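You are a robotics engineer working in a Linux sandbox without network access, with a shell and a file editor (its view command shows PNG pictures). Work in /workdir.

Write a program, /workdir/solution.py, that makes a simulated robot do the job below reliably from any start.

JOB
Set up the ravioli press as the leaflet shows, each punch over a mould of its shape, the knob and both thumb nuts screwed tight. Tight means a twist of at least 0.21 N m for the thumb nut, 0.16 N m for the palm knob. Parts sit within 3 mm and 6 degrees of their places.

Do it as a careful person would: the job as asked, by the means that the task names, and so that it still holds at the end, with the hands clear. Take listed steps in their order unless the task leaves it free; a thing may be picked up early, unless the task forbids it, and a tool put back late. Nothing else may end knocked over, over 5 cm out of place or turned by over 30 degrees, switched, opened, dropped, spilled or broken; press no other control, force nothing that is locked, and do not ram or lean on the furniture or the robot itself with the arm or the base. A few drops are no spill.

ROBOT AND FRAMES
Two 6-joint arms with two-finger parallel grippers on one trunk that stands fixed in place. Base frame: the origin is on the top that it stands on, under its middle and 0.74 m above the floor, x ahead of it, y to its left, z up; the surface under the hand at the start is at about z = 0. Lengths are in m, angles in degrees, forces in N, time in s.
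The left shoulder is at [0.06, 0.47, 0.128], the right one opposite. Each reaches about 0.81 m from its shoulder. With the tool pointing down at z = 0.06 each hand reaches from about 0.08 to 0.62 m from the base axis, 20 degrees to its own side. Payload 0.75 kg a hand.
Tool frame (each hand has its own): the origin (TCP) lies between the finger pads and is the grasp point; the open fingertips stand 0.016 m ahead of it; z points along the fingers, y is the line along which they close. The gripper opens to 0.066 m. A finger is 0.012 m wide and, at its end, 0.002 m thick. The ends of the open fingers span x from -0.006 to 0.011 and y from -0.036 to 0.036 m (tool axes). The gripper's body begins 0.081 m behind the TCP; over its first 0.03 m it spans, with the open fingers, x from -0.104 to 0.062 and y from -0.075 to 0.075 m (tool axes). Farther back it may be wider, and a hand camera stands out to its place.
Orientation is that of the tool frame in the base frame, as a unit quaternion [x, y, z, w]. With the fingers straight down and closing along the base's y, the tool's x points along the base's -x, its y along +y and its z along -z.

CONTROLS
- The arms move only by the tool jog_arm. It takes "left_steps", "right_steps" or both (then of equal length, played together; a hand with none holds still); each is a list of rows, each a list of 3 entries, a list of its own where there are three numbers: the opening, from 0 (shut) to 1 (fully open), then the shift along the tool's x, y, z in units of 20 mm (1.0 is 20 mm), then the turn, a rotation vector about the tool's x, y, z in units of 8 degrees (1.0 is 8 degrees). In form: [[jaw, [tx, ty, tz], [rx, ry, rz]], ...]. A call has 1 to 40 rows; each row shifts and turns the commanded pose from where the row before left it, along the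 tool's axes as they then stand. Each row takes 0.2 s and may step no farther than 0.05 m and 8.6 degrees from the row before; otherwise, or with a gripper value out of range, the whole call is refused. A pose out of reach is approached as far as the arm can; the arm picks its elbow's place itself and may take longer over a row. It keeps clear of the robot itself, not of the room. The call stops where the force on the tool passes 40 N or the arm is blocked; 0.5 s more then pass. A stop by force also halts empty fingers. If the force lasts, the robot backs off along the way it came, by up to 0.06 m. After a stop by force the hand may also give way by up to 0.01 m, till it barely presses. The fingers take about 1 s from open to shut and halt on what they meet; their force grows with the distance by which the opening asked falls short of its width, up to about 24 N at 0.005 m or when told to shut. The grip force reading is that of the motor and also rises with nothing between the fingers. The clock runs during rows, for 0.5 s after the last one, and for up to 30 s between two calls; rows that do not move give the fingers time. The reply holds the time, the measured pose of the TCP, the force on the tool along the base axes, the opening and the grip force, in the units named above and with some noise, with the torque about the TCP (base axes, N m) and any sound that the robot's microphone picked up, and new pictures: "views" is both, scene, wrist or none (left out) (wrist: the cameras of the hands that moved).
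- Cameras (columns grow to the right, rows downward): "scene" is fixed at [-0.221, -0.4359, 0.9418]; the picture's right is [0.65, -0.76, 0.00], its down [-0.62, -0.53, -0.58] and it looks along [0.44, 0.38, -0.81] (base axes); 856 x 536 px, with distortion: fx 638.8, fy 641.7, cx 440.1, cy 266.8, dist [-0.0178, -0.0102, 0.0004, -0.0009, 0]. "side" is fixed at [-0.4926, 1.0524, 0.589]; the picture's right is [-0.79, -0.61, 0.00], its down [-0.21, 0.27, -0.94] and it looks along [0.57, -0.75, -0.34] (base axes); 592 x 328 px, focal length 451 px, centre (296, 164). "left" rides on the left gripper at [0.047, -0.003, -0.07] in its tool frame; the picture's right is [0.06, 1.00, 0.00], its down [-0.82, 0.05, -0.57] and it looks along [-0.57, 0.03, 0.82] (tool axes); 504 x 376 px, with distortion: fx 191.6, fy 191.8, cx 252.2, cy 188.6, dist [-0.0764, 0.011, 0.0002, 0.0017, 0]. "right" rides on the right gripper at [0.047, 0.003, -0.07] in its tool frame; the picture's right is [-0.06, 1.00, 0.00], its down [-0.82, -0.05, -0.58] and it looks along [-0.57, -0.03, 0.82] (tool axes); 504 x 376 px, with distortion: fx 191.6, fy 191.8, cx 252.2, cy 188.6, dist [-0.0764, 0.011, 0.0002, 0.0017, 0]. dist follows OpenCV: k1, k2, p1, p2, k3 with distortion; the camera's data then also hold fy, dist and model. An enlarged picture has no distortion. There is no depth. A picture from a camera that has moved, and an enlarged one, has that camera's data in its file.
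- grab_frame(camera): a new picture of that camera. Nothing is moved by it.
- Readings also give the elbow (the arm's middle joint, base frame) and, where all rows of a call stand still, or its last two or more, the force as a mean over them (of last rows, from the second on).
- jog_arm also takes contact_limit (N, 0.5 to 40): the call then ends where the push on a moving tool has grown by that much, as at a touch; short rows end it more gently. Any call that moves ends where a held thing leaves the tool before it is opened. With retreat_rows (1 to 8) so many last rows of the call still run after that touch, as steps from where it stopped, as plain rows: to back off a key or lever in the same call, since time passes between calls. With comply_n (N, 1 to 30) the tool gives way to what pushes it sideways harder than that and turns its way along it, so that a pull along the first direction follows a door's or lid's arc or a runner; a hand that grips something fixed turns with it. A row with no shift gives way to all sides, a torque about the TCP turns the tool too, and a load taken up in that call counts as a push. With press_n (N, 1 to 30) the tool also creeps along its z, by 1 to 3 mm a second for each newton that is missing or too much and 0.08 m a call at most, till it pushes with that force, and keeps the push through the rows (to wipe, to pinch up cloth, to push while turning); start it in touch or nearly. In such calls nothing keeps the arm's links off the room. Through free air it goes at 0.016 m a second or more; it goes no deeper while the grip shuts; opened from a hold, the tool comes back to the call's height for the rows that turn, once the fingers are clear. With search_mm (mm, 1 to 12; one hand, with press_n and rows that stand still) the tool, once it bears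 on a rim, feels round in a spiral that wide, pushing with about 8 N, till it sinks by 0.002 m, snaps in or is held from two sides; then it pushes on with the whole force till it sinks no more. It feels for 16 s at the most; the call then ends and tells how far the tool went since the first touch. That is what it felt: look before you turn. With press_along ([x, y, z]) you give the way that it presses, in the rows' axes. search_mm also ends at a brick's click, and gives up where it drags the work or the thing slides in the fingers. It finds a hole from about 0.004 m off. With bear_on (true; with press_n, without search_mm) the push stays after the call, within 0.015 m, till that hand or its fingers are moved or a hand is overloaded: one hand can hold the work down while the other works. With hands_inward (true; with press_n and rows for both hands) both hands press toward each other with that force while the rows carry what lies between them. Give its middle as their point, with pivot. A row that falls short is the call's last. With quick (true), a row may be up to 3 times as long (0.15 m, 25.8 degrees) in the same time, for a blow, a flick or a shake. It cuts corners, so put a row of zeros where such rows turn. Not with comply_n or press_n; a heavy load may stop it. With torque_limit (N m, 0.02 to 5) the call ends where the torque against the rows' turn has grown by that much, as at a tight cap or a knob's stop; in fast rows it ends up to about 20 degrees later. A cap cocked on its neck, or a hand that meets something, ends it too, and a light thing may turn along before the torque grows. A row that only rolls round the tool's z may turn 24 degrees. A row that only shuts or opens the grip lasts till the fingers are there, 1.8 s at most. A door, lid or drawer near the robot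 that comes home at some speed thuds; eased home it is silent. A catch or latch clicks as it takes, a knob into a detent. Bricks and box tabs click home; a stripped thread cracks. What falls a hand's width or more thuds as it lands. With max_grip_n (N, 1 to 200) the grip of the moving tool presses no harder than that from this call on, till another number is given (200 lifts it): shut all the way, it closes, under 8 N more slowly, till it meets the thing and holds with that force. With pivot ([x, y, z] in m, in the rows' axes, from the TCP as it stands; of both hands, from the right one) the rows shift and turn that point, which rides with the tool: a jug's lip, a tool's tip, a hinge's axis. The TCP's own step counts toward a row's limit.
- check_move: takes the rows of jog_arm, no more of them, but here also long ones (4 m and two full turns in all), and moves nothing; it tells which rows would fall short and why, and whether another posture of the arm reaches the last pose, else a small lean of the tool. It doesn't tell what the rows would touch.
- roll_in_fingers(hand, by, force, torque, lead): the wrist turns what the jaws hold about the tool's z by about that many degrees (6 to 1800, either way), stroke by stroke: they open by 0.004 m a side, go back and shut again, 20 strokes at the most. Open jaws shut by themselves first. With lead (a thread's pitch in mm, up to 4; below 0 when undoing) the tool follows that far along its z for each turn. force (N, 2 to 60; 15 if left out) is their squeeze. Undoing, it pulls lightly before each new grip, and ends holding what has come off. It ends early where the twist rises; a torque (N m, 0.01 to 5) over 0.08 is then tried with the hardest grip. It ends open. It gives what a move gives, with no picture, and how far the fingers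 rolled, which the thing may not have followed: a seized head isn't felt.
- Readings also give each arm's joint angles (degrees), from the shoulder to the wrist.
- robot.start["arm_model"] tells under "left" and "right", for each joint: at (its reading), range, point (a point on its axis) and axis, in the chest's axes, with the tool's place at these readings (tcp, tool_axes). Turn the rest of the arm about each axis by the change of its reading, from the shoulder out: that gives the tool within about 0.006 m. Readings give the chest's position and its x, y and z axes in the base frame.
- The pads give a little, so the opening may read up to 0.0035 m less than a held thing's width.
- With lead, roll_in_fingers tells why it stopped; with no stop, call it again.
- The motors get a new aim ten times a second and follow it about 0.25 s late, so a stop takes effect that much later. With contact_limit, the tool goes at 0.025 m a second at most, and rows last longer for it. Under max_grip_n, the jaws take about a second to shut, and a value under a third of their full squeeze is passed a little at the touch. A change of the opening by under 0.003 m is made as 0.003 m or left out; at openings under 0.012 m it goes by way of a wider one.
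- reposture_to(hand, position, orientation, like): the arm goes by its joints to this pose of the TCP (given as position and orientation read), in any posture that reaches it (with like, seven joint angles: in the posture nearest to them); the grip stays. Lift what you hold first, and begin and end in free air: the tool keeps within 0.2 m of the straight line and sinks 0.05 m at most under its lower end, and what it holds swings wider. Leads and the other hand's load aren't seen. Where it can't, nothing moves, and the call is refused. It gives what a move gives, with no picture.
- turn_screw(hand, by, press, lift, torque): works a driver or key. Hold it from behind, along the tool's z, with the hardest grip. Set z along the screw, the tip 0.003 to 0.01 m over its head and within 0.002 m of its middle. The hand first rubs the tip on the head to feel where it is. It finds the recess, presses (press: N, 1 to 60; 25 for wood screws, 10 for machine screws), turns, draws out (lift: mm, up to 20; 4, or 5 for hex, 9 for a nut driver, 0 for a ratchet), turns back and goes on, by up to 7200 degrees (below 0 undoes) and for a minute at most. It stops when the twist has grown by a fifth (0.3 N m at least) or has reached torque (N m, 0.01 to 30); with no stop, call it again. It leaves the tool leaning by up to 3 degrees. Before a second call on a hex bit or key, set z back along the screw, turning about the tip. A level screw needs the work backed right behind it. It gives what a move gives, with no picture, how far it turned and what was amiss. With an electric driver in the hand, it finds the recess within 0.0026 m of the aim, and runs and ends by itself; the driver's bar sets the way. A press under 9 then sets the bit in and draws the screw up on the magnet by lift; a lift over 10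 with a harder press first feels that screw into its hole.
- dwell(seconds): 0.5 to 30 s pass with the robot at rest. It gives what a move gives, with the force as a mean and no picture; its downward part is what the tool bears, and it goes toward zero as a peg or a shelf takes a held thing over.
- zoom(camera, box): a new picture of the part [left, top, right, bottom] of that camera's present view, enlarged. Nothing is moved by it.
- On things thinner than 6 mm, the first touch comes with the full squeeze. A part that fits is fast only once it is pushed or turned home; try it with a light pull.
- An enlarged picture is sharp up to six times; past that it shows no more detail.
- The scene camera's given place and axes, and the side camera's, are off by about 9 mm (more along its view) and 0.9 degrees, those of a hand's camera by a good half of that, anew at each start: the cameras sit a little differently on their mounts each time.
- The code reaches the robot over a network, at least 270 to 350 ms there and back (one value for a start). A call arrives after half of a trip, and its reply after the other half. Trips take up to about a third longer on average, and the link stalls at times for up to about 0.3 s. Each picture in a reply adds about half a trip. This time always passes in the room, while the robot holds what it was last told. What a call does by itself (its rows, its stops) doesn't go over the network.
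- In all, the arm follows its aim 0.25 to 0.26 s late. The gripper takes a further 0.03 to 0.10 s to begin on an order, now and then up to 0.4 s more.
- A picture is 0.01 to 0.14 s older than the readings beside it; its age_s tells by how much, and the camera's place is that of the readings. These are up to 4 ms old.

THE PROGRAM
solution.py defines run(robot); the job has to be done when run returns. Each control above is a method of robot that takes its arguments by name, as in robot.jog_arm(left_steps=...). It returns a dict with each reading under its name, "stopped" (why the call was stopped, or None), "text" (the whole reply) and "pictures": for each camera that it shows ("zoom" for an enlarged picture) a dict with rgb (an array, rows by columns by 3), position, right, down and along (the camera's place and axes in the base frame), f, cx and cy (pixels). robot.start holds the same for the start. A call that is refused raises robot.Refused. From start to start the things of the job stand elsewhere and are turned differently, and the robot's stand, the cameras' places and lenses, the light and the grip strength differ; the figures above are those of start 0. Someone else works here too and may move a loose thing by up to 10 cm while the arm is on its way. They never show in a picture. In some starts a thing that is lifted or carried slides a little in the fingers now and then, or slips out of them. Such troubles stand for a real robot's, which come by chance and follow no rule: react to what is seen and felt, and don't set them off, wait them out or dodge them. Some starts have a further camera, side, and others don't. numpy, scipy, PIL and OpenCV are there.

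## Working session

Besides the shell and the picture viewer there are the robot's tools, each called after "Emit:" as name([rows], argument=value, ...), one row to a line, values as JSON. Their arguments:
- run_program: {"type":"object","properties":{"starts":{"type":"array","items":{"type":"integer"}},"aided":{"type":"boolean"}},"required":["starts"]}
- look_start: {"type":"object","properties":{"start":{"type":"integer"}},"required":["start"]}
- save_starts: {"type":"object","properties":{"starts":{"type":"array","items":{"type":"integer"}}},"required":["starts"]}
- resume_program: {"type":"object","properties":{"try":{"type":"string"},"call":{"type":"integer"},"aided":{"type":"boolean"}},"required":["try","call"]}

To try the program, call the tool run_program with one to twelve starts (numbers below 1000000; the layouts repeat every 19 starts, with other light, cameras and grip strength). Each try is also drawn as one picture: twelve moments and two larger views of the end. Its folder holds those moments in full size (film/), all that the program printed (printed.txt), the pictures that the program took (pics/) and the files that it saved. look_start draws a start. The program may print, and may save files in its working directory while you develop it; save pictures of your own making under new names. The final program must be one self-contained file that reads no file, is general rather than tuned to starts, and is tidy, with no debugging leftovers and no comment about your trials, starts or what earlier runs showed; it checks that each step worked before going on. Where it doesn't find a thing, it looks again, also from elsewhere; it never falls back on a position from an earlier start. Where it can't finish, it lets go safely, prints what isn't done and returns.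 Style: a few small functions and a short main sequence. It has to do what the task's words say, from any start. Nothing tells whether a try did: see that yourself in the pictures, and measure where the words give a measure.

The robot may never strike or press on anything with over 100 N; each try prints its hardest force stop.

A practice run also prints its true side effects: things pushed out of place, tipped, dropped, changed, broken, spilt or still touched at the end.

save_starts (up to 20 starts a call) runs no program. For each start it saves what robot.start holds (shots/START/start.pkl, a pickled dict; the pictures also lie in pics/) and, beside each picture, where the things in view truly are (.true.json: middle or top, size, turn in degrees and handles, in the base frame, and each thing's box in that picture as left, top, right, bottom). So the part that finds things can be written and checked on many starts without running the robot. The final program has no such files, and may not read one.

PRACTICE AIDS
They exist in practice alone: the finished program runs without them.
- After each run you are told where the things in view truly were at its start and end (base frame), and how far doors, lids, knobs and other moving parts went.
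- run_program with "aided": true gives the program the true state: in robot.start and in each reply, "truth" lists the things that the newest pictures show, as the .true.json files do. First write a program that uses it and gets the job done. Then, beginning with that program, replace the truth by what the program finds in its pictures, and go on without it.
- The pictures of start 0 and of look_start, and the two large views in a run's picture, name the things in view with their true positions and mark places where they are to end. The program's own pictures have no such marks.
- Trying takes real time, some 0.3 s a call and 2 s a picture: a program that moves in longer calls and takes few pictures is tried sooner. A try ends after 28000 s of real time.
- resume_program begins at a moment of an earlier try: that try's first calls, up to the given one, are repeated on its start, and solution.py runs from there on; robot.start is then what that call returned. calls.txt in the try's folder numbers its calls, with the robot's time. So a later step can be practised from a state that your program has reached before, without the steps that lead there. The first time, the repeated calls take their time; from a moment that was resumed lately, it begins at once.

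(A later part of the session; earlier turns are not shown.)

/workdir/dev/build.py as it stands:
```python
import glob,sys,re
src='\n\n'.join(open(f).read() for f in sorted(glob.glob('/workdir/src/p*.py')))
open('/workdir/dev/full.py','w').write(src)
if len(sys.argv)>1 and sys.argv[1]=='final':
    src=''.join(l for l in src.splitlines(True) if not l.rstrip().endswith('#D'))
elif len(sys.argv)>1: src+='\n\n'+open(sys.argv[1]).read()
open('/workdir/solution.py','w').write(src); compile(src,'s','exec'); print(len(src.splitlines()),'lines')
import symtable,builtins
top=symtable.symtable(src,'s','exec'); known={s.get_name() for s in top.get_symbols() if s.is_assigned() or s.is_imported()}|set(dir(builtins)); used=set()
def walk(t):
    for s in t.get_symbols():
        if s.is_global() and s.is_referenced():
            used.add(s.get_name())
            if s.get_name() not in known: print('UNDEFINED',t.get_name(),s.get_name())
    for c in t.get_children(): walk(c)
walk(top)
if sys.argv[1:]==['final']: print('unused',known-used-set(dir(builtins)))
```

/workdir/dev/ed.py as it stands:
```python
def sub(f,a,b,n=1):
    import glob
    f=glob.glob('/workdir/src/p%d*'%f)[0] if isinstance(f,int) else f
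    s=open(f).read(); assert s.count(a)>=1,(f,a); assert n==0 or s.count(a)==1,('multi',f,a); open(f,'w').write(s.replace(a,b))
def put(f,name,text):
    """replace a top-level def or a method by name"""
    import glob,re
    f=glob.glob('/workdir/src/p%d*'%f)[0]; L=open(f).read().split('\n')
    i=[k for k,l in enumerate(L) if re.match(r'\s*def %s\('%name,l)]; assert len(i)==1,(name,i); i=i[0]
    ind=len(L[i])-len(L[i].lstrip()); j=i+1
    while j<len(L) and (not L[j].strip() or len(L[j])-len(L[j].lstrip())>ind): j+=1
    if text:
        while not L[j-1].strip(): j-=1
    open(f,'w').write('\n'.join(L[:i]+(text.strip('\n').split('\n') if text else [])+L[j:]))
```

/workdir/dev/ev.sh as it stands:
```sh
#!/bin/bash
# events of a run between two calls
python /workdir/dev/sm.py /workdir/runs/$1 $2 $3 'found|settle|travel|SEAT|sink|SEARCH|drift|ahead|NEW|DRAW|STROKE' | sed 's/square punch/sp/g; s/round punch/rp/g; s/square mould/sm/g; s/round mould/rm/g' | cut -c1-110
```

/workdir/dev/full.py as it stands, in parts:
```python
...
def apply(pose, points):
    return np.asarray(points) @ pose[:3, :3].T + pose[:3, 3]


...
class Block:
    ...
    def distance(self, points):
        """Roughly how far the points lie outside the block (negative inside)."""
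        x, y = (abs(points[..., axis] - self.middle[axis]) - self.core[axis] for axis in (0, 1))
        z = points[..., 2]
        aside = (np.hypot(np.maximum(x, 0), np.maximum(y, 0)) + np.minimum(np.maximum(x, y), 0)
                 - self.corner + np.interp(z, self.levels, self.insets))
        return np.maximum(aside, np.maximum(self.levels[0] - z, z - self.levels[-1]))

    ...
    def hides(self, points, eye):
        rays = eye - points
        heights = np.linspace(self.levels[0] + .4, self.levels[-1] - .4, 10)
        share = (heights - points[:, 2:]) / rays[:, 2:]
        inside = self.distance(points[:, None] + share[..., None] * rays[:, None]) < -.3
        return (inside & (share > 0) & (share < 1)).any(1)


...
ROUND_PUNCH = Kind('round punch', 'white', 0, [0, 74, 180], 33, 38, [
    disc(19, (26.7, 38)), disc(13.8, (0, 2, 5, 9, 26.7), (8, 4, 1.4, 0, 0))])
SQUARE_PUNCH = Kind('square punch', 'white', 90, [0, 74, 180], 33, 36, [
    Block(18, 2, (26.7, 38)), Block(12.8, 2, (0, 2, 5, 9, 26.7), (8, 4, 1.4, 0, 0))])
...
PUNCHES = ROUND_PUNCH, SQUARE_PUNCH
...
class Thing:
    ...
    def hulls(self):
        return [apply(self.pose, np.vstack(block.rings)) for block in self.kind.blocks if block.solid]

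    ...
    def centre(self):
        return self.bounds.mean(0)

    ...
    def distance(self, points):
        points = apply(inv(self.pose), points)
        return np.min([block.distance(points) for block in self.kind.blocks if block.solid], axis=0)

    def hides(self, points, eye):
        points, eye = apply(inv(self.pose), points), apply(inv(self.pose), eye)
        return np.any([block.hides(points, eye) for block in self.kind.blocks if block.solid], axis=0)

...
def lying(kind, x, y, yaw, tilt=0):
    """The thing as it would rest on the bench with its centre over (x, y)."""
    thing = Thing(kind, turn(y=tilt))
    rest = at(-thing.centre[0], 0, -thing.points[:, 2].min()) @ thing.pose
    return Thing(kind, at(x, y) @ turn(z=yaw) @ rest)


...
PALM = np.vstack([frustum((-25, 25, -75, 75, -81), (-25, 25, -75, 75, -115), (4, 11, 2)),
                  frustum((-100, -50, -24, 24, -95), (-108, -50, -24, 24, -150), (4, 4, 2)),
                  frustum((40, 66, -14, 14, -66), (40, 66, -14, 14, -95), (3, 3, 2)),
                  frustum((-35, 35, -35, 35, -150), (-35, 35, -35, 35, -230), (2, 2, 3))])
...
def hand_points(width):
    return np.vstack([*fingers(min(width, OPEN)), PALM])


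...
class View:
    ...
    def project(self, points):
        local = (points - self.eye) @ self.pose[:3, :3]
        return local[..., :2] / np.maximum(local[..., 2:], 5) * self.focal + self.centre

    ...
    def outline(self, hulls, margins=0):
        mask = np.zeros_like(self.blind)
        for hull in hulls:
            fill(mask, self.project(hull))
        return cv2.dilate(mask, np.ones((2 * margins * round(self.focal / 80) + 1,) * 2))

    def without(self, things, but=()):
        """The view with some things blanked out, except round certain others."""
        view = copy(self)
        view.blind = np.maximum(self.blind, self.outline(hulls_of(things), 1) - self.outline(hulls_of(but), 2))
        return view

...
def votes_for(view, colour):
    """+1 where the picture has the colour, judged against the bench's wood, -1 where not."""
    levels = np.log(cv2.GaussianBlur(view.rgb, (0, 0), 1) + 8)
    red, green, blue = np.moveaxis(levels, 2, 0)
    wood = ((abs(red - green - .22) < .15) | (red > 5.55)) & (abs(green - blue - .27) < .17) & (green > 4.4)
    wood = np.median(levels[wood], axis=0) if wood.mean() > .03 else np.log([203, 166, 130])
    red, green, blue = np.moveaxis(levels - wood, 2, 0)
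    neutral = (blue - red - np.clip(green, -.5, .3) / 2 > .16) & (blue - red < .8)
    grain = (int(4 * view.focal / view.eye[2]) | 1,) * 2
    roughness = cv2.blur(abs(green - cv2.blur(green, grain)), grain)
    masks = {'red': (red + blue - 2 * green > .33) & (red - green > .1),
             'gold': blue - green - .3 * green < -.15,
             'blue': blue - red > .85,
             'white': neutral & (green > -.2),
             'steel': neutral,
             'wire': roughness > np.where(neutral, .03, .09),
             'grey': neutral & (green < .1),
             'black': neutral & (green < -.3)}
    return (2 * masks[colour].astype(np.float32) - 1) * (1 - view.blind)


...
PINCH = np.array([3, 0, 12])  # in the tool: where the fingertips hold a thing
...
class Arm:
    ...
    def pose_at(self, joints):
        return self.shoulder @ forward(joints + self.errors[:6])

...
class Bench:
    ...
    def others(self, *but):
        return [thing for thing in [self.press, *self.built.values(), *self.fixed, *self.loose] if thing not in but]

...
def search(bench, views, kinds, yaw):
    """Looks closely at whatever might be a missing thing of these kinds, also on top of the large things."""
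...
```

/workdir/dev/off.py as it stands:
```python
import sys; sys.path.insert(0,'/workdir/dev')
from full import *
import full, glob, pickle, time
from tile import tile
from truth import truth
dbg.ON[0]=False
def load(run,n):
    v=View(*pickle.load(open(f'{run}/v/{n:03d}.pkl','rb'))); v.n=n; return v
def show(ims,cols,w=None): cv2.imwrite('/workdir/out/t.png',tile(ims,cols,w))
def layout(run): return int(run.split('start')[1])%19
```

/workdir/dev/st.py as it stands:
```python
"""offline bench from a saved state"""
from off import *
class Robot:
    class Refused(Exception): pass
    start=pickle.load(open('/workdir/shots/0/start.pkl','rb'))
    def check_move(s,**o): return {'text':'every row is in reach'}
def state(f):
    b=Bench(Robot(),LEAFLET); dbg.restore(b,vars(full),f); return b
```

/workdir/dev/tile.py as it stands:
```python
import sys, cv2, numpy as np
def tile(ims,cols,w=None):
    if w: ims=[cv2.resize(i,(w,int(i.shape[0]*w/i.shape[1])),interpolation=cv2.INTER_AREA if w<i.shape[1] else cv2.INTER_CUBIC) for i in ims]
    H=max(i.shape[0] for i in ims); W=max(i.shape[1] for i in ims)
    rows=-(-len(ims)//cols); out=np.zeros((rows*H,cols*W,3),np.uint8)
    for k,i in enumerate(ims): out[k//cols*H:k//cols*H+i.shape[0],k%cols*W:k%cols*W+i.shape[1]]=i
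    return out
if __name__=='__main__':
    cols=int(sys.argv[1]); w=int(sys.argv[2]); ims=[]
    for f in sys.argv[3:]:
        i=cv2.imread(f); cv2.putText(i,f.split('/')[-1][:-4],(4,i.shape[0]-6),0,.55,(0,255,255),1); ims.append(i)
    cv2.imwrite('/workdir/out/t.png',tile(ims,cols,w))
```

Emit:
run_program(starts=[210,219,222,225])

```text
start 210: the program ran to its end; ended at 2845 s after 1498 calls; force stops 1, the hardest at 43 N; side effects: none; picture: runs/034_start210/film.png
truly, at the start (base frame, m): round mould middle [0.426, -0.066, 0.01], turned -18.0 degrees; round punch middle [0.516, -0.32, 0.019], turned 166.0 degrees; round mould middle [0.357, -0.162, 0.01], turned -72.0 degrees; round punch middle [0.404, -0.333, 0.016], turned -63.0 degrees; round mould middle [0.188, 0.004, 0.01], turned -148.0 degrees; round punch middle [0.276, -0.028, 0.019], turned 101.0 degrees; square mould middle [0.274, -0.129, 0.01], turned -104.0 degrees; square punch middle [0.289, 0.053, 0.019], turned -151.0 degrees; square mould middle [0.567, -0.17, 0.01], turned 27.0 degrees; square punch middle [0.131, -0.079, 0.019], turned 18.0 degrees; square mould middle [0.124, -0.216, 0.01], turned -168.0 degrees; square punch middle [0.304, -0.242, 0.019], turned 162.0 degrees; punch carrier middle [0.308, 0.425, 0.011], turned 95.0 degrees; top plate middle [0.554, 0.499, 0.019], turned -38.0 degrees; coil spring middle [0.143, 0.24, 0.025], turned -32.0 degrees; coil spring middle [0.485, 0.143, 0.025], turned 134.0 degrees
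truly, at the end (base frame, m): round mould middle [0.411, 0.038, 0.022], turned -62.0 degrees; round punch middle [0.411, 0.101, 0.075], turned -33.0 degrees; round mould middle [0.411, 0.1, 0.022], turned 57.0 degrees; round punch middle [0.412, 0.162, 0.075], turned 124.0 degrees; round mould middle [0.411, 0.162, 0.022], turned -69.0 degrees; round punch middle [0.411, 0.038, 0.075], turned 91.0 degrees; square mould middle [0.349, 0.1, 0.022], turned -180.0 degrees; square punch middle [0.349, 0.038, 0.075], turned 0.0 degrees; square mould middle [0.349, 0.163, 0.022], turned 90.0 degrees; square punch middle [0.349, 0.163, 0.075], turned 91.0 degrees; square mould middle [0.349, 0.038, 0.022], turned 180.0 degrees; square punch middle [0.349, 0.1, 0.075], turned 1.0 degrees; punch carrier middle [0.38, 0.101, 0.083], turned -90.0 degrees; top plate middle [0.38, 0.1, 0.113], turned -90.0 degrees; coil spring middle [0.379, 0.213, 0.047], turned 49.0 degrees; coil spring middle [0.38, -0.013, 0.047], turned 144.0 degrees
round punch: stopped in row 4 (right hand): the force on the tool passed its limit at 43 N (the readings are from after the stop); the commanded pose is now the measured one
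top plate: a part under it is out of its seat
knob: stopped in row 6 (left hand): the held thing left the tool; the commanded pose is now the measured one
The press is set up.

start 219: the program ran to its end; ended at 2209 s after 1113 calls; force stops 0; side effects: none; picture: runs/034_start219/film.png
truly, at the start (base frame, m): round mould middle [0.589, -0.166, 0.01], turned 102.0 degrees; round punch middle [0.338, -0.166, 0.019], turned 96.0 degrees; round mould middle [0.251, -0.163, 0.01], turned 14.0 degrees; round punch middle [0.471, -0.055, 0.019], turned -9.0 degrees; round mould middle [0.268, -0.241, 0.01], turned 114.0 degrees; round punch middle [0.148, -0.19, 0.019], turned 46.0 degrees; square mould middle [0.142, -0.116, 0.01], turned -173.0 degrees; square punch middle [0.566, -0.295, 0.019], turned -115.0 degrees; square mould middle [0.259, 0.124, 0.01], turned 132.0 degrees; square punch middle [0.193, -0.006, 0.019], turned -175.0 degrees; square mould middle [0.052, -0.246, 0.01], turned 25.0 degrees; square punch middle [0.472, -0.373, 0.019], turned 116.0 degrees; punch carrier middle [0.263, 0.501, 0.011], turned -97.0 degrees; top plate middle [0.455, 0.436, 0.019], turned -94.0 degrees; coil spring middle [0.412, -0.046, 0.025], turned 161.0 degrees; coil spring middle [0.273, -0.039, 0.025], turned 175.0 degrees
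truly, at the end (base frame, m): round mould middle [0.411, 0.038, 0.022], turned 132.0 degrees; round punch middle [0.41, 0.038, 0.075], turned 95.0 degrees; round mould middle [0.411, 0.101, 0.022], turned 41.0 degrees; round punch middle [0.411, 0.1, 0.075], turned -23.0 degrees; round mould middle [0.411, 0.162, 0.022], turned -141.0 degrees; round punch middle [0.41, 0.162, 0.075], turned 121.0 degrees; square mould middle [0.348, 0.163, 0.022], turned 180.0 degrees; square punch middle [0.348, 0.163, 0.075], turned 90.0 degrees; square mould middle [0.348, 0.039, 0.022], turned 90.0 degrees; square punch middle [0.348, 0.101, 0.075], turned -90.0 degrees; square mould middle [0.349, 0.1, 0.022], turned 0.0 degrees; square punch middle [0.349, 0.038, 0.075], turned -90.0 degrees; punch carrier middle [0.379, 0.1, 0.083], turned -90.0 degrees; top plate middle [0.38, 0.1, 0.113], turned -90.0 degrees; coil spring middle [0.379, -0.013, 0.047], turned 139.0 degrees; coil spring middle [0.379, 0.213, 0.047], turned -141.0 degrees
The press is set up.

start 222: the program ran to its end; ended at 2370 s after 1205 calls; force stops 0; side effects: none; picture: runs/034_start222/film.png
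truly, at the start (base frame, m): round mould middle [0.273, -0.18, 0.01], turned -63.0 degrees; round punch middle [0.251, -0.281, 0.019], turned -75.0 degrees; round mould middle [0.167, -0.03, 0.01], turned -45.0 degrees; round punch middle [0.355, -0.379, 0.019], turned -139.0 degrees; round mould middle [0.598, -0.388, 0.01], turned -157.0 degrees; round punch middle [0.358, -0.254, 0.019], turned -28.0 degrees; square mould middle [0.185, -0.185, 0.01], turned 138.0 degrees; square punch middle [0.485, -0.157, 0.019], turned -177.0 degrees; square mould middle [0.076, -0.229, 0.01], turned 125.0 degrees; square punch middle [0.654, -0.268, 0.019], turned 4.0 degrees; square mould middle [0.182, -0.276, 0.01], turned -53.0 degrees; square punch middle [0.425, -0.185, 0.019], turned -98.0 degrees; punch carrier middle [0.247, 0.384, 0.011], turned 64.0 degrees; top plate middle [0.531, 0.403, 0.019], turned 174.0 degrees; coil spring middle [0.277, -0.103, 0.025], turned -133.0 degrees; coil spring middle [0.227, 0.138, 0.025], turned 109.0 degrees
truly, at the end (base frame, m): round mould middle [0.411, -0.062, 0.022], turned -93.0 degrees; round punch middle [0.41, -0.063, 0.075], turned -89.0 degrees; round mould middle [0.411, 0.062, 0.022], turned 15.0 degrees; round punch middle [0.411, 0.061, 0.075], turned -141.0 degrees; round mould middle [0.411, 0.0, 0.022], turned -111.0 degrees; round punch middle [0.411, 0.0, 0.075], turned -29.0 degrees; square mould middle [0.349, 0.063, 0.022], turned -180.0 degrees; square punch middle [0.348, -0.062, 0.075], turned 180.0 degrees; square mould middle [0.349, -0.062, 0.022], turned 90.0 degrees; square punch middle [0.348, 0.062, 0.075], turned -90.0 degrees; square mould middle [0.349, 0.0, 0.022], turned 0.0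 degrees; square punch middle [0.348, -0.001, 0.075], turned 180.0 degrees; punch carrier middle [0.38, 0.0, 0.083], turned -90.0 degrees; top plate middle [0.38, 0.0, 0.113], turned 90.0 degrees; coil spring middle [0.38, 0.113, 0.047], turned -101.0 degrees; coil spring middle [0.38, -0.113, 0.047], turned 75.0 degrees
The press is set up.

start 225: the program ran to its end; ended at 2579 s after 1431 calls; force stops 0; side effects: none; picture: runs/034_start225/film.png
truly, at the start (base frame, m): round mould middle [0.503, -0.475, 0.01], turned 111.0 degrees; round punch middle [0.576, -0.29, 0.019], turned -73.0 degrees; round mould middle [0.155, -0.268, 0.01], turned -14.0 degrees; round punch middle [0.465, -0.09, 0.019], turned 3.0 degrees; round mould middle [0.595, -0.372, 0.01], turned -103.0 degrees; round punch middle [0.081, -0.344, 0.019], turned -31.0 degrees; square mould middle [0.276, -0.251, 0.01], turned -164.0 degrees; square punch middle [0.466, -0.034, 0.019], turned -84.0 degrees; square mould middle [0.168, -0.126, 0.01], turned -93.0 degrees; square punch middle [0.414, -0.305, 0.021], turned -90.0 degrees; square mould middle [0.275, -0.333, 0.01], turned -7.0 degrees; square punch middle [0.442, -0.168, 0.019], turned -37.0 degrees; punch carrier middle [0.148, 0.293, 0.011], turned -174.0 degrees; top plate middle [0.451, 0.3, 0.019], turned -94.0 degrees; coil spring middle [0.271, 0.133, 0.025], turned 16.0 degrees; coil spring middle [0.207, -0.015, 0.025], turned 113.0 degrees
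truly, at the end (base frame, m): round mould middle [0.411, 0.0, 0.022], turned 141.0 degrees; round punch middle [0.411, -0.061, 0.075], turned -55.0 degrees; round mould middle [0.411, 0.062, 0.022], turned -13.0 degrees; round punch middle [0.411, 0.001, 0.075], turned -100.0 degrees; round mould middle [0.411, -0.062, 0.022], turned -100.0 degrees; square mould middle [0.349, 0.0, 0.022], turned -90.0 degrees; square punch middle [0.349, -0.062, 0.075], turned -180.0 degrees; square mould middle [0.349, 0.063, 0.022], turned 0.0 degrees; square punch middle [0.35, 0.0, 0.075], turned -90.0 degrees; square mould middle [0.349, -0.062, 0.022], turned 89.0 degrees; square punch middle [0.35, 0.062, 0.075], turned 1.0 degrees; punch carrier middle [0.38, 0.001, 0.083], turned -90.0 degrees; top plate middle [0.379, 0.0, 0.113], turned -90.0 degrees; coil spring middle [0.38, -0.112, 0.047], turned -13.0 degrees; coil spring middle [0.38, 0.113, 0.047], turned 146.0 degrees; thumb nut middle [0.38, 0.113, 0.107], turned -98.0 degrees
carrier: it was not where it had been
round punch: stopped in row 8 (right hand): the held thing left the tool; the commanded pose is now the measured one
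The press is set up.
```

```bash
cd /workdir; for r in runs/034_start210 runs/034_start225; do python dev/sm.py $r; done; grep -h found runs/034_start210/log.txt | head -1 | sed 's/square /s/g; s/round /r/g; s/  */ /g'
```

```text
runs/034_start210 
#0@121 plan(13.00 r 12) m.95 l.90 S.93/.91 t0 xy1.0 z-1.7
#1@156 plan(17.84 r 28) RELAY m.84 l.97 plan(7.54 l 0) m.88 l.95 S.95/.93 t0 xy.8 z-1.0
#2@221 plan(6.92 l 0) m.85 l.99 S.91/.91 t0 xy.8 z-.8
#3@249 plan(8.46 r 8) m.89 l.88 S.94/.89 t0 xy.5 z-1.1
#4@281 plan(13.06 l 20) m.94 l.89 S.95/.95 t0 xy1.5 z-.9
#5@318 plan(-) RELAY m.75 l.86 plan(7.29 l 0) m.89 l.88 S.90/.88 t0 xy.6 z-.8
#6@377 plan(3.37 l 16) m.54 S.76/.76 t0 xy.4 z-3.0
#7@410 plan(0.00 l 0) m.68 S.61/.55 t0 xy.5 z.0
#8@447 S.95/.97 t0 xy.5 z-1.2 S.98/.96 t0 xy.9 z-1.2 S.97/.97 t1 xy.8 z-.9 S.94/.94 t0 xy.9 z-1.5 S.89/.94 t0 xy1.6 z-.8 S.90/.92 t0 xy.5 z-.8 S.77/.53 t0 xy1.0 z-.0 S.73/.63 t0 xy.6 z-3.0 plan(0.90 l 0) m.86 l.80 S.97/.79 t0 xy.3 z.5
#9@519 plan(0.87 l 8) m.94 l.91 S.99/.92 t0 xy.3 z-1.1
#10@554 plan(14.82 r 32) m.99 l.00 S1.00/.98 t0 xy1.2 z-.9
#11@588 plan(-) RELAY m.79 **607:round punch stopped in row 4 (right hand): the force on the ** S.12/-.00 t3 xy.9 z-2.2 S.05/.00 t0 xy.4 z-3.5 S.11/-.00 t0 xy2.3 z1.8 S.98/.97 t0 xy.6 z-.9 S.98/.96 t0 xy.6 z-.7
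#11@688 plan(-) RELAY m.58 l.00 plan(0.03 l 0) m.88 l.91 S.97/.91 t0 xy.5 z-.8
#12@745 plan(2.97 l 8) m.94 l.89 S1.00/.97 t0 xy.5 z-.6
#13@776 plan(13.82 r 28) m.99 l.00 S1.00/.90 t0 xy.4 z-.7
#14@808 plan(-) RELAY m.45 l.71 plan(0.28 l 0) m.86 l.87 S.99/.97 t0 xy.8 z-.5
#15@870 S.11/.66 t0 xy1.7 z7.1 S.09/.56 t0 xy.6 z4.2 S.11/.62 t0 xy1.6 z2.7 S1.00/.95 t0 xy.3 z-.7 S.98/.96 t0 xy.4 z-.6 S1.00/.98 t0 xy.1 z-.5 S1.00/.98 t0 xy.8 z-.4 S.96/.98 t0 xy.7 z-.2 **894:top plate a part under it is out of its seat** S.45/.28 t2 xy4.2 z6.4 S.52/.28 t2 xy2.2 z5.0 S.51/.30 t1 xy3.9 z-16.1 S.98/.95 t0 xy.8 z-.7 S.98/.96 t0 xy.4 z-.6 S.94/.97 t3 xy1.7 z.8 S.97/.97 t4 xy2.4 z.6 S.95/.97 t0 xy.6 z-.4
#9@974 RELAY m.81 l.86 plan(0.65 l 8) m.92 l.95 S1.00/.92 t0 xy.5 z-.7
#15@1046 S.97/.97 t0 xy.3 z-.4 S.98/.94 t0 xy.3 z-.8 S.97/.96 t0 xy.2 z-.4 S.99/.98 t0 xy.1 z-.5 S.98/.98 t0 xy.9 z-.4 S.96/.98 t0 xy.8 z-.3 plan(0.00 l 0) m.89 l.76 S.88/.75 t0 xy.9 z.6
#16@1106 plan(5.78 r 8) m.74 l.99 S.76/.94 t1 xy.5 z6.8 S.75/.88 t1 xy.6 z-1.2
#17@1210 plan(5.62 l 0) m.67 l.75 S.86/.87 t0 xy.7 z7.2 S.67/.86 t1 xy.1 z-.2
#18@1309 plan(0.00 l 0) m.90 **1322:knob stopped in row 6 (left hand): the held thing left the t** S.03/.02 t0 xy.8 z-.7 S.07/.08 t1 xy.4 z-.6 S.04/.17 t0 xy.7 z-.2 S.80/.90 t0 xy.6 z-.4 S.92/.76 t0 xy.5 z-.4
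#18@1400 plan(0.00 l 0) m.91 l.89 S.97/.81 t0 xy.9 z8.1 S.78/.90 t0 xy.3 z-.9
#19@1498 
end [1498 2153s] S
runs/034_start225 
#0@100 plan(6.84 r 0) m.83 l.95 S.95/.91 t0 xy.5 z-1.1
#1@137 plan(7.74 r 8) m.86 l.98 S.90/.89 t0 xy1.0 z-1.0
#2@177 plan(12.06 r 20) m.85 l.94 S.94/.83 t0 xy1.4 z-.7
#3@215 plan(6.96 r 0) m.87 l.89 S.92/.90 t1 xy.3 z-.8
#4@250 plan(6.90 r 0) m.88 l.92 S.85/.92 t1 xy.6 z-.6
#5@289 plan(9.00 l 12) m.87 l.81 S.95/.83 t0 xy.6 z-.9
#6@316 plan(4.54 r 20) m.50 S.64/.70 t0 xy.6 z-.0
#7@355 plan(0.00 l 0) m.60 S.64/.53 t0 xy.3 z.0
#8@392 RELAY m.17 **397:carrier it was not where it had been** S.27/.00 t0 xy.7 z-2.2 S.36/.00 t0 xy1.4 z-5.5 S.28/.00 t0 xy.4 z-1.0 S.91/.98 t0 xy.5 z-1.1 S.91/.94 t0 xy.4 z-1.3 S.90/.97 t0 xy.4 z-1.4 S.85/.95 t3 xy.5 z-.3 S.87/.94 t0 xy.6 z-.8 S.89/.94 t1 xy.8 z-.9 S.70/.61 t0 xy.6 z-.0 S.71/.56 t0 xy.4 z-3.0
#8@505 RELAY m.91 l.90 S.91/.98 t0 xy.7 z-1.2 S.90/.94 t0 xy.5 z-1.3 S.94/.97 t0 xy.2 z-1.4 S.80/.95 t3 xy.8 z-.3 S.84/.94 t1 xy.2 z-.5 S.89/.93 t0 xy.8 z-.9 S.71/.64 t0 xy.8 z.0 S.74/.59 t0 xy.9 z.0 plan(3.13 l 12) m.86 l.88 S.92/.74 t0 xy.5 z.7
#9@608 plan(0.19 r 4) m.90 l.90 S1.00/.91 t0 xy.9 z-.9
#10@642 plan(7.37 r 12) m.96 l.95 S1.00/.87 t0 xy.4 z-.5
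#11@681 plan(9.84 r 28) m.98 **728:round punch stopped in row 8 (right hand): the held thing le** S.11/-.00 t0 xy2.4 z1.7 S.02/.00 t0 xy.2 z.1 S.14/-.00 t0 xy2.7 z-2.2 S.98/.96 t0 xy.8 z-.7 S.97/.95 t0 xy.9 z-.4
#11@808 plan(9.95 r 28) m.98 l.00 S1.00/.98 t0 xy.5 z-.1
#12@872 plan(0.23 r 0) m.95 l.95 S.98/.97 t0 xy.9 z-.5
#13@906 plan(7.54 r 8) m.97 l.78 S.99/.97 t0 xy.3 z-.1
#14@946 plan(8.70 r 20) m.96 l.73 S.92/.88 t0 xy.1 z.1
#15@981 S.98/.97 t0 xy.8 z-.4 S.94/.93 t0 xy.6 z-.6 S.97/.95 t0 xy.7 z-.6 S.94/.97 t3 xy1.1 z.5 S1.00/.98 t0 xy.5 z-.4 S1.00/.98 t0 xy.5 z-.6 plan(1.59 l 12) m.77 l.75 S.77/.69 t1 xy.6 z-.0
#16@1045 plan(4.44 r 0) m.61 l.85 S.72/.93 t0 xy.7 z6.5 S.77/.80 t0 xy.5 z-.4
#17@1174 plan(18.23 r 32) RELAY m.77 l.88 plan(5.18 l 0) m.90 l.79 S.87/.63 t0 xy.6 z6.6 S.80/.87 t0 xy.2 z-.5
#18@1299 plan(2.99 r 16) m.82 l.82 S.89/.69 t0 xy.6 z7.9 S.81/.77 t0 xy.8 z-1.2
#19@1431 
end [1431 1993s] S
[121 139s] found 15 tray [ 328. -458. 13.] t1 0.92; carrier [308. 425. 12.] t0 0.86; top plate [554. 501. 19.] t0 0.86; rmould [430. -65. 10.] t1 0.86; smould [ 130. -217. 10.] t1 0.80; rmould [ 361. -162. 10.] t1 0.79; smould [ 278. -129. 10.] t1 0.78; smould [ 570. -168. 10.] t1 0.78; rmould [191. 4. 10.] t1 0.74; spunch [292. 53. 19.] t0 0.99; rpunch [280. -28. 19.] t1 0.99; rpunch [ 521. -319. 19.] t1 0.95; spunch [ 307. -244. 19.] t1 0.93; rpunch [ 408. -333. 20.] t73 0.84; rack [ 450. -204. 12.] t1 0.92; knob [198. 198. 18.] t1 0.92; thumb nut [ 192. -192. 8.] t0 0.91; thumb nut [469. 249. 8.] t1 0.91; spring [488. 143. 25.] t0 0.77; spring [144. 238. 25.] t0 0.75;
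```

```bash
cd /workdir && R=runs/034_start210; python dev/tile.py 3 480 $R/d/015_survey.jpg $R/d/016_survey.jpg $R/d/018_survey.jpg $R/d/019_survey.jpg $R/d/023_survey.jpg $R/d/026_survey.jpg; python dev/sm.py $R 50 121 'settle|found|travel'; python dev/sm.py $R 588 607 'found|travel'; bash dev/ev.sh 034_start225 392 397
```

```text
105 SEARCH 31 square punch [407.0 -172.0 19.0] t1 0.48; square punch [409.0 -127.0 19.0] t177 0.23;
108 SEARCH 32 square punch [492.0 -232.0 19.0] t1 0.43; square punch [489.0 -234.0 19.0] t1 0.22;
111 SEARCH 33 square punch [445.0 -132.0 19.0] t0 0.37; square punch [427.0 -170.0 19.0] t75 0.15;
116 SEARCH 34 square punch [542.0 299.0 19.0] t74 0.26; square punch [546.0 305.0 19.0] t73 0.37;
121 SEARCH 35 square punch [408.0 -245.0 19.0] t74 0.25; square punch [409.0 -166.0 19.0] t75 0.24;
121 SAVED 121 201.50 0
121 plan round mould [430.0 -65.2 9.8] 0.82 ((13.00), 'right', 12)
588 SEAT 91 round punch 1.00 [-0.0 0.0 0.0 0.1 1.2 -0.9] 0.98
588 SAVED 588 1038.00 11
588 plan round punch [408.2 -333.4 19.8] 72.63 False
588 relay [220.0 -10.0 19.0] 0.00 15.22 right 40.00
592 measure 0.79 92 [-0.7 -0.5 -1.1] 73.24
592 settle 0 [0.1 0.8 2.5] [-0.0 0.8 0.4] [-0.1 0.1 0.0 0.0 -0.1 0.0] [1.0 1.0]
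593 sink 19.12 0.39 [0.6 0.8 20.0] [0.3 -0.1 -0.0] 2.60
594 sink 10.01 0.31 [-0.4 0.3 10.4] [0.2 -0.2 0.4] 4.10
595 sink 0.43 0.17 [0.8 -0.3 0.8] [-0.0 -0.1 -0.1] 3.50
596 settle 0 [0.5 0.5 6.5] [0.4 -0.1 -0.1] [-0.1 0.1 0.0 0.0 -0.1 0.0] [0.0 0.0]
597 settle 1 [1.2 1.5 2.9] [0.8 0.3 -0.6] [-0.1 0.0 0.0 -0.2 -0.2 0.2] [1.0 1.0]
598 settle 2 [1.5 1.4 2.6] [0.9 0.4 -1.2] [0.1 0.1 0.2 -0.5 -0.5 0.0] [1.0 1.0]
599 settle 3 [1.3 1.6 2.6] [0.8 0.4 -0.9] [0.2 0.1 0.3 -1.0 -0.7 -0.3] [1.0 1.0]
600 settle 4 [1.5 1.7 2.8] [0.4 -0.3 -0.7] [0.3 0.1 0.5 -1.3 -1.0 -0.7] [1.0 1.0]
601 settle 5 [1.8 2.1 3.2] [0.5 -0.9 -0.3] [0.2 0.5 0.5 -1.6 -1.0 -1.0] [1.0 1.0]
602 settle 6 [1.7 2.2 3.0] [0.2 -0.7 -0.3] [0.1 0.6 0.7 -1.8 -1.2 -1.2] [1.0 -1.0]
603 settle 7 [1.5 2.2 2.9] [0.3 -0.4 -0.3 ] [-0.1 1.1 0.7 -2.0 -1.0 -1.2] [1.0 -1.0]
604 settle 8 [1.7 1.7 2.8] [0.6 -0.3 -0.9] [-0.2 1.4 0.7 -2.3 -1.0 -1.2] [1.0 1.0]
605 settle 9 [1.8 1.8 2.9] [0.7 -0.6 -0.9] [-0.2 1.4 0.9 -2.5 -1.2 -1.8] [1.0 1.0]
606 settle 10 [1.6 1.9 2.9] [0.4 -0.4 -0.6] [-0.2 1.5 1.1 -2.8 -1.4 -2.1] [1.0 -1.0]
607 !! jog_arm stopped in row 4 (right hand): the force on the tool passed its limit at 43 N (the readings are from after the stop); the commanded pose is now the measured one | right joints allow a turn about the tool's z of: [110.0, -240.0] stops so far: 1, the hardest at 43 N stopped in row 4 (right hand): the force on the to
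607 !!NEW jog_arm {'stopped in row 4 (right hand)': 'the force on the tool passed its limit at 43 N (the readings are from after the stop); the commanded pose is now the measured one'}
607 SETBACK round punch stopped in row 4 (right hand): the force on the tool passed its limit at 43 N (the readings are from after the stop); the comm
392 SAVED 392 656.40 8
392 relay [210.0 -20.0 19.0] 0.00 2.25 right 12.00 sp [468.3 -34.0 19.2] 0.48
397 measure 0.17 61 [26.1 43.6 0.1] 0.76
397 SETBACK carrier it was not where it had been
```

View /workdir/out/t.png

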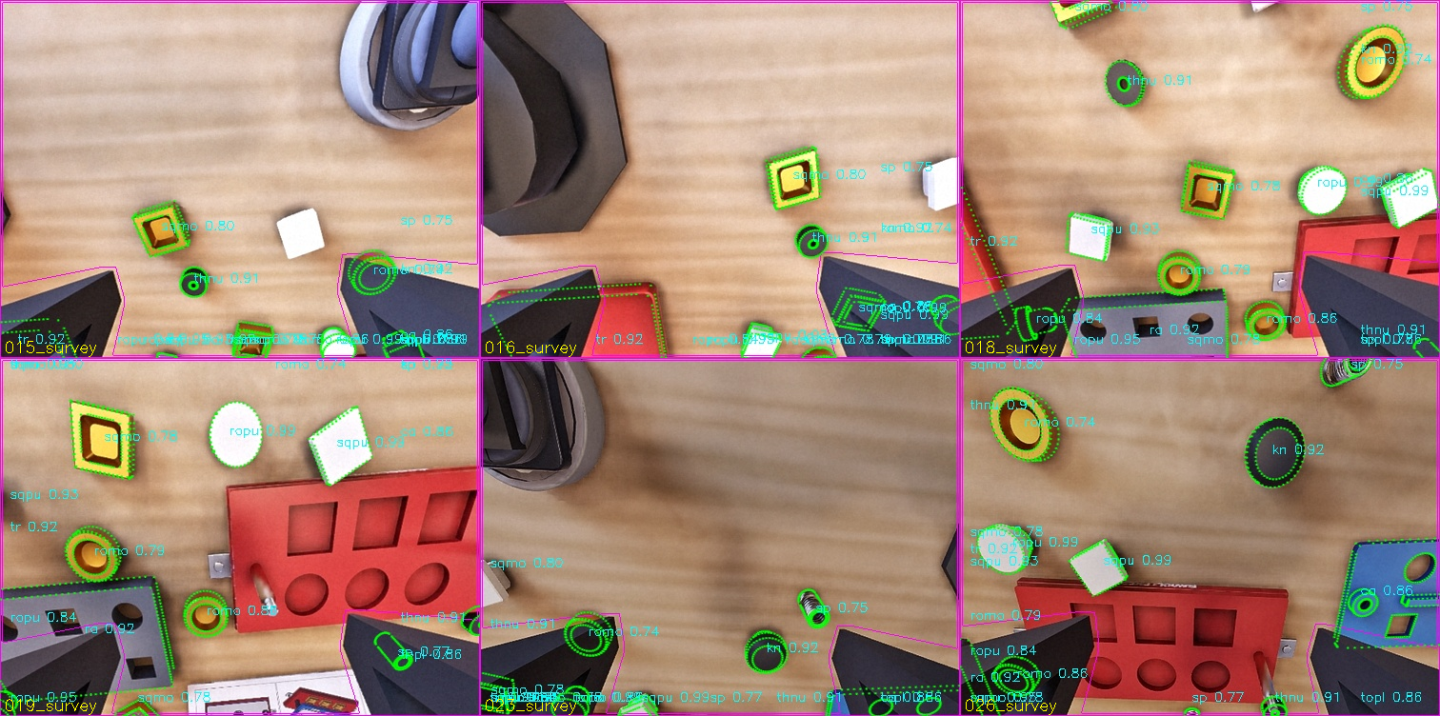

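```bash
cd /workdir/dev && cat > z.py <<'E'
from st import *
R='/workdir/runs/034_start210'; b=state(R+'/s/121.pkl')
for n in (15,16,23):
    v=load(R,n); p=v.project(np.array([131,-79,38.])).astype(int).clip(3,500); w=v.without(b.others())
    print(n,p,v.rgb[p[1],p[0]],np.median(v.rgb.reshape(-1,3),0),votes_for(v,'white')[p[1]-8:p[1]+8,p[0]-8:p[0]+8].mean(),w.blind[p[1],p[0]])
E
python z.py; cat col.py | head -50
```

```text
15 [319 243] [254. 255. 255.] [212. 183. 160.] -0.984375 0.0
16 [500 186] [255. 254. 254.] [214. 177. 145.] -0.75 0.0
23 [  3 238] [213. 206. 208.] [159. 130. 106.] nan 0.0
from off import *
K={'round mould':ROUND_MOULD,'square mould':SQUARE_MOULD,'round punch':ROUND_PUNCH,'square punch':SQUARE_PUNCH,'punch carrier':CARRIER,'top plate':PLATE,'coil spring':SPRING}
COL={'gold':(0,200,255),'white':(255,255,255),'blue':(255,80,0),'steel':(255,255,0),'red':(0,0,255),'grey':(255,0,255),'wood':(0,255,0)}
im=np.zeros((500,1400,3),np.uint8)
for run in sorted(glob.glob('../runs/010_*')):
    P=pickle.load(open(run+'/cal.pkl','rb'))[0]; L=layout(run); E=P@inv(at(330 if L in(3,11) else 380,100 if L in(1,4,5,6,10,11) else 0))
    T=[Thing(K[t['name']],E@at(*np.array(t['centre'][:2])*1000)@turn(z=t['yaw']+90)) for t in truth(L) if t['name'] in K]+[Thing(PRESS,P),Thing(RACK,P@at(65,-305))]
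    out=[]
    for n in (8,9,10,12,21,22,23,26):
        v=load(run,n); l=np.log(cv2.GaussianBlur(v.rgb,(0,0),1)+8); r,g,b=np.moveaxis(l,2,0)
        w=(r-b>.2)&(r-b<.9)&(r-g<.4)&(r-g>.05)&(v.blind==0)&(g>4.2); wood=np.median(l[w],0); out.append((np.exp(wood)-8).round().astype(int).tolist())
        S=[(t.kind.colour,(cv2.erode(v.outline(t.hulls),np.ones((7,7)))>0)&(v.blind==0)) for t in T]+[('wood',w)]
        for c,m in S:
            x=l[m]-wood
            if len(x)<30: continue
            x=x[np.random.randint(len(x),size=60 if c!='wood' else 200)]
            for r,g,b in x:
                cv2.circle(im,(int(450+(b-g)*300),int(400-(r-g)*300)),0,COL[c]); cv2.circle(im,(int(1050+(b-r)*200),int(120-g*170)),0,COL[c])
    print(run,out)
cv2.imwrite('../out/t.png',im)/workdir/dev/z.py:5: RuntimeWarning: Mean of empty slice.
  print(n,p,v.rgb[p[1],p[0]],np.median(v.rgb.reshape(-1,3),0),votes_for(v,'white')[p[1]-8:p[1]+8,p[0]-8:p[0]+8].mean(),w.blind[p[1],p[0]])
numpy/_core/_methods.py:144: RuntimeWarning: invalid value encountered in divide
  ret = ret.dtype.type(ret / rcount)
```

```bash
cd /workdir/dev && cat > col2.py <<'E'
from st import *
import re
K={'round punch':ROUND_PUNCH,'square punch':SQUARE_PUNCH}
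rows=[]
for R in sorted(glob.glob('../runs/0[23]*')):
    if not os.path.exists(R+'/log.txt'): continue
    m=re.search(r'\[(\d+) \d+s\] found (\d+)',open(R+'/log.txt').read())
    if not m or int(m[1])>200 or not os.path.exists(R+'/s/%s.pkl'%m[1]): continue
    try: b=state(R+'/s/%s.pkl'%m[1])
    except Exception as e: continue
    P=[t for t in b.loose if t.kind in PUNCHES]
    if '210' in R: P.append(lying(SQUARE_PUNCH,135,-79,18))
    out=[]
    for n in range(int(m[2]),int(m[2])+16):
        if not os.path.exists(R+'/d/%03d_survey.jpg'%n): continue
        v=load(R,n); levels=np.log(cv2.GaussianBlur(v.rgb,(0,0),1)+8); red,green,blue=np.moveaxis(levels,2,0)
        wood=((abs(red-green-.22)<.15)|(red>5.55))&(abs(green-blue-.27)<.17)&(green>4.4); share=wood.mean()
        wood=np.median(levels[wood],axis=0) if share>.03 else np.log([203,166,130]); red,green,blue=np.moveaxis(levels-wood,2,0)
        t0=.16+np.clip(green,-.5,.3)/2; M=[(blue-red>t)&(blue-red<.8)&(green>-.2) for t in (t0,np.minimum(t0,.75*(wood[0]-wood[2])),np.minimum(t0,.6*(wood[0]-wood[2])))]
        free=v.without([t for t in b.others()]).blind==0; yy,xx=np.mgrid[:free.shape[0],:free.shape[1]]
        fp=[(x&free).sum()/max(free.sum(),1) for x in M]
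        for t in P:
            k=(cv2.erode(v.outline(t.hulls[:1]),np.ones((7,7)))>0)&(v.blind==0)
            if k.sum()>500 and not any(o.hides(t.centre[None]+(0,0,15),v.eye)[0] for o in b.others(t)): rows.append((R[-12:],n,wood[0]-wood[2],share,*[x[k].mean() for x in M]))
        if fp[2]>fp[0]+.01: print('FP',R[-12:],n,np.round([wood[0]-wood[2],share,*fp],3))
print(len(rows))
for r in rows:
    if r[4]<.7: print(r[0],r[1],np.round(r[2:],2))
E
sed -i '1a import os' col2.py; python col2.py 2>&1 | tail -60
```

```text
FP 032_start197 15 [0.29 0.52 0.   0.   0.01]
FP 034_start210 15 [0.3  0.5  0.   0.01 0.01]
FP 034_start210 16 [0.3  0.52 0.01 0.01 0.01]
444
023_start114 15 [0.31 0.64 0.09 0.8  0.93]
023_start115 17 [0.31 0.65 0.03 1.   1.  ]
023_start115 18 [0.31 0.64 0.23 1.   1.  ]
023_start115 18 [0.31 0.64 0.43 1.   1.  ]
023_start115 19 [0.44 0.54 0.69 0.69 0.69]
023_start115 25 [0.35 0.75 0.5  0.55 0.6 ]
023_start118 16 [0.31 0.62 0.65 1.   1.  ]
023_start130 15 [0.29 0.59 0.5  0.92 0.95]
024_start148 15 [0.38 0.59 0.21 0.98 1.  ]
032_start190 15 [0.35 0.61 0.19 0.96 0.98]
032_start193 15 [0.29 0.63 0.16 1.   1.  ]
032_start197 16 [0.3  0.58 0.46 0.95 0.96]
032_start202 16 [0.28 0.63 0.31 0.93 0.94]
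034_start210 15 [0.31 0.5  0.   0.99 1.  ]
034_start210 16 [0.3  0.52 0.27 1.   1.  ]
034_start210 16 [0.3  0.52 0.05 1.   1.  ]
034_start210 23 [0.38 0.77 0.52 0.58 0.67]
```

```bash
cd /workdir && cat > /tmp/e.py <<'E'
import sys; sys.path.insert(0,'/workdir/dev')
from ed import *
sub(3,"""    neutral = (blue - red - np.clip(green, -.5, .3) / 2 > .16) & (blue - red < .8)
""","""    bluer = np.minimum(.16 + np.clip(green, -.5, .3) / 2, .7 * (wood[0] - wood[2]))
    neutral = (blue - red > bluer) & (blue - red < .8)
""")
E
python /tmp/e.py; python dev/build.py; cd dev; cat > z.py <<'E'
from st import *
R='/workdir/runs/034_start210'; b=state(R+'/s/588.pkl'); a=b.arms[1]; D=np.loadtxt(R+'/raw.txt')
for c in list(range(594,608))+list(range(694,706)):
  for r in D[D[:,0]==c]:
    P=a.pose_at(r[9:15]); print(c,apply(P,PINCH),r[9:15].round(1),r[15:])
    if c in(600,700):
        H=hand_points(r[15]); W=apply(P,H); print(P,'low',W[W[:,2].argmin()],W[-len(PALM):,2].min())
        for t in b.others():
            d=t.distance(W)
            if d.min()<25: print('   ',t.kind.name,t.centre,d.min().round(1),H[d.argmin()],W[d.argmin()])
E
python z.py; python tile.py 2 600 ../runs/034_start210/d/092_measure.jpg ../runs/034_start210/d/017_survey.jpg
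```

```text
1375 lines
594 [ 407.11 -345.06   34.38] [ -0.2  22.9 108.8  45.1  56.5  67.8] [53.8  2.4 -0.3  4.1]
595 [ 408.3  -345.66   24.73] [ -0.1  24.2 109.1  45.8  55.   67. ] [53.8 -0.2 -0.4  3.5]
596 [ 408.   -344.89   25.41] [ -0.2  24.2 109.2  46.2  55.3  66.7] [53.8 -5.8  0.6  1. ]
597 [ 408.68 -343.9    21.82] [ -0.2  24.9 109.2  47.   54.9  66.4] [54.1  2.4 -0.8 12.6]
598 [ 409.02 -343.98   21.54] [ -0.3  24.9 109.4  47.3  54.6  66.7] [54.5  2.1 -4.1 17.6]
599 [ 408.81 -343.8    21.54] [ -0.2  24.9 109.3  47.1  54.7  66.7] [54.1 -2.5 -1.  18.8]
600 [ 408.95 -343.67   21.77] [  0.   24.6 109.6  46.9  54.1  66.4] [54.1  3.4 -1.7 21.3]
[[   0.03    1.      0.04  408.43]
 [   0.83   -0.05    0.55 -352.8 ]
 [   0.55    0.01   -0.83   30.11]
 [   0.      0.      0.      1.  ]] low [ 379.93 -343.89   15.59] 53.573319815312246
    tray [ 328.5  -457.59   13.12] 4.8 [-11.06 -27.94  -7.11] [ 379.93 -364.66   29.56]
    round punch [ 408.25 -333.36   19.81] 7.3 [  5.17 -27.05  16.  ] [ 382.13 -338.43   19.31]
601 [ 409.23 -343.23   22.19] [  0.   24.4 109.7  47.3  53.8  65.6] [54.1  4.   0.1 25.7]
602 [ 409.17 -343.18   21.99] [  0.2  24.5 109.6  46.9  53.9  66.1] [53.8 -8.5  2.2 20.3]
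603 [ 409.02 -343.17   21.87] [  0.1  24.6 109.4  46.8  54.2  66.2] [53.8 -9.   3.7 21.6]
604 [ 409.22 -343.61   21.78] [ -0.1  24.6 109.7  47.3  54.   66.3] [53.8  8.1  1.7 34.7]
605 [ 409.33 -343.6    21.89] [ -0.1  24.5 109.8  47.5  53.9  65.8] [53.8  7.1  1.9 36.8]
606 [ 409.03 -343.45   21.88] [  0.   24.6 109.6  47.   54.   66.3] [53.5 -7.1  6.6 27.7]
607 [ 409.03 -343.54   21.78] [ -0.   24.5 109.7  47.2  54.   66.1] [53.5 -2.1 -0.5  0.5]
694 [ 408.72 -346.     30.46] [   0.5   23.5  108.1   45.1   56.6 -110.7] [54.1  1.3  0.1  3.3]
695 [ 407.51 -344.61   23.24] [   0.5   24.5  108.6   46.2   55.9 -112. ] [54.1  0.7 -0.1  5.3]
696 [ 406.88 -344.65   22.54] [   0.6   24.5  108.6   46.    55.9 -111.9] [54.1  1.  -0.4 -0.6]
697 [ 407.94 -344.87   19.6 ] [   0.6   24.8  108.9   46.3   55.  -112.4] [54.1  2.   0.5  4.9]
698 [ 408.14 -344.44   19.7 ] [   0.7   24.8  108.8   46.5   55.  -112.7] [36.6 -0.4  0.8  3.8]
699 [ 407.42 -344.95   51.99] [   0.7   20.6  107.1   43.4   59.4 -107.3] [36.6  0.2  0.3 -5.9]
704 [220.23 -11.55  56.13] [ 80.5  26.6 101.5 -52.6  33.4 -94. ] [36.6 -0.8  2.5  3.2]
```

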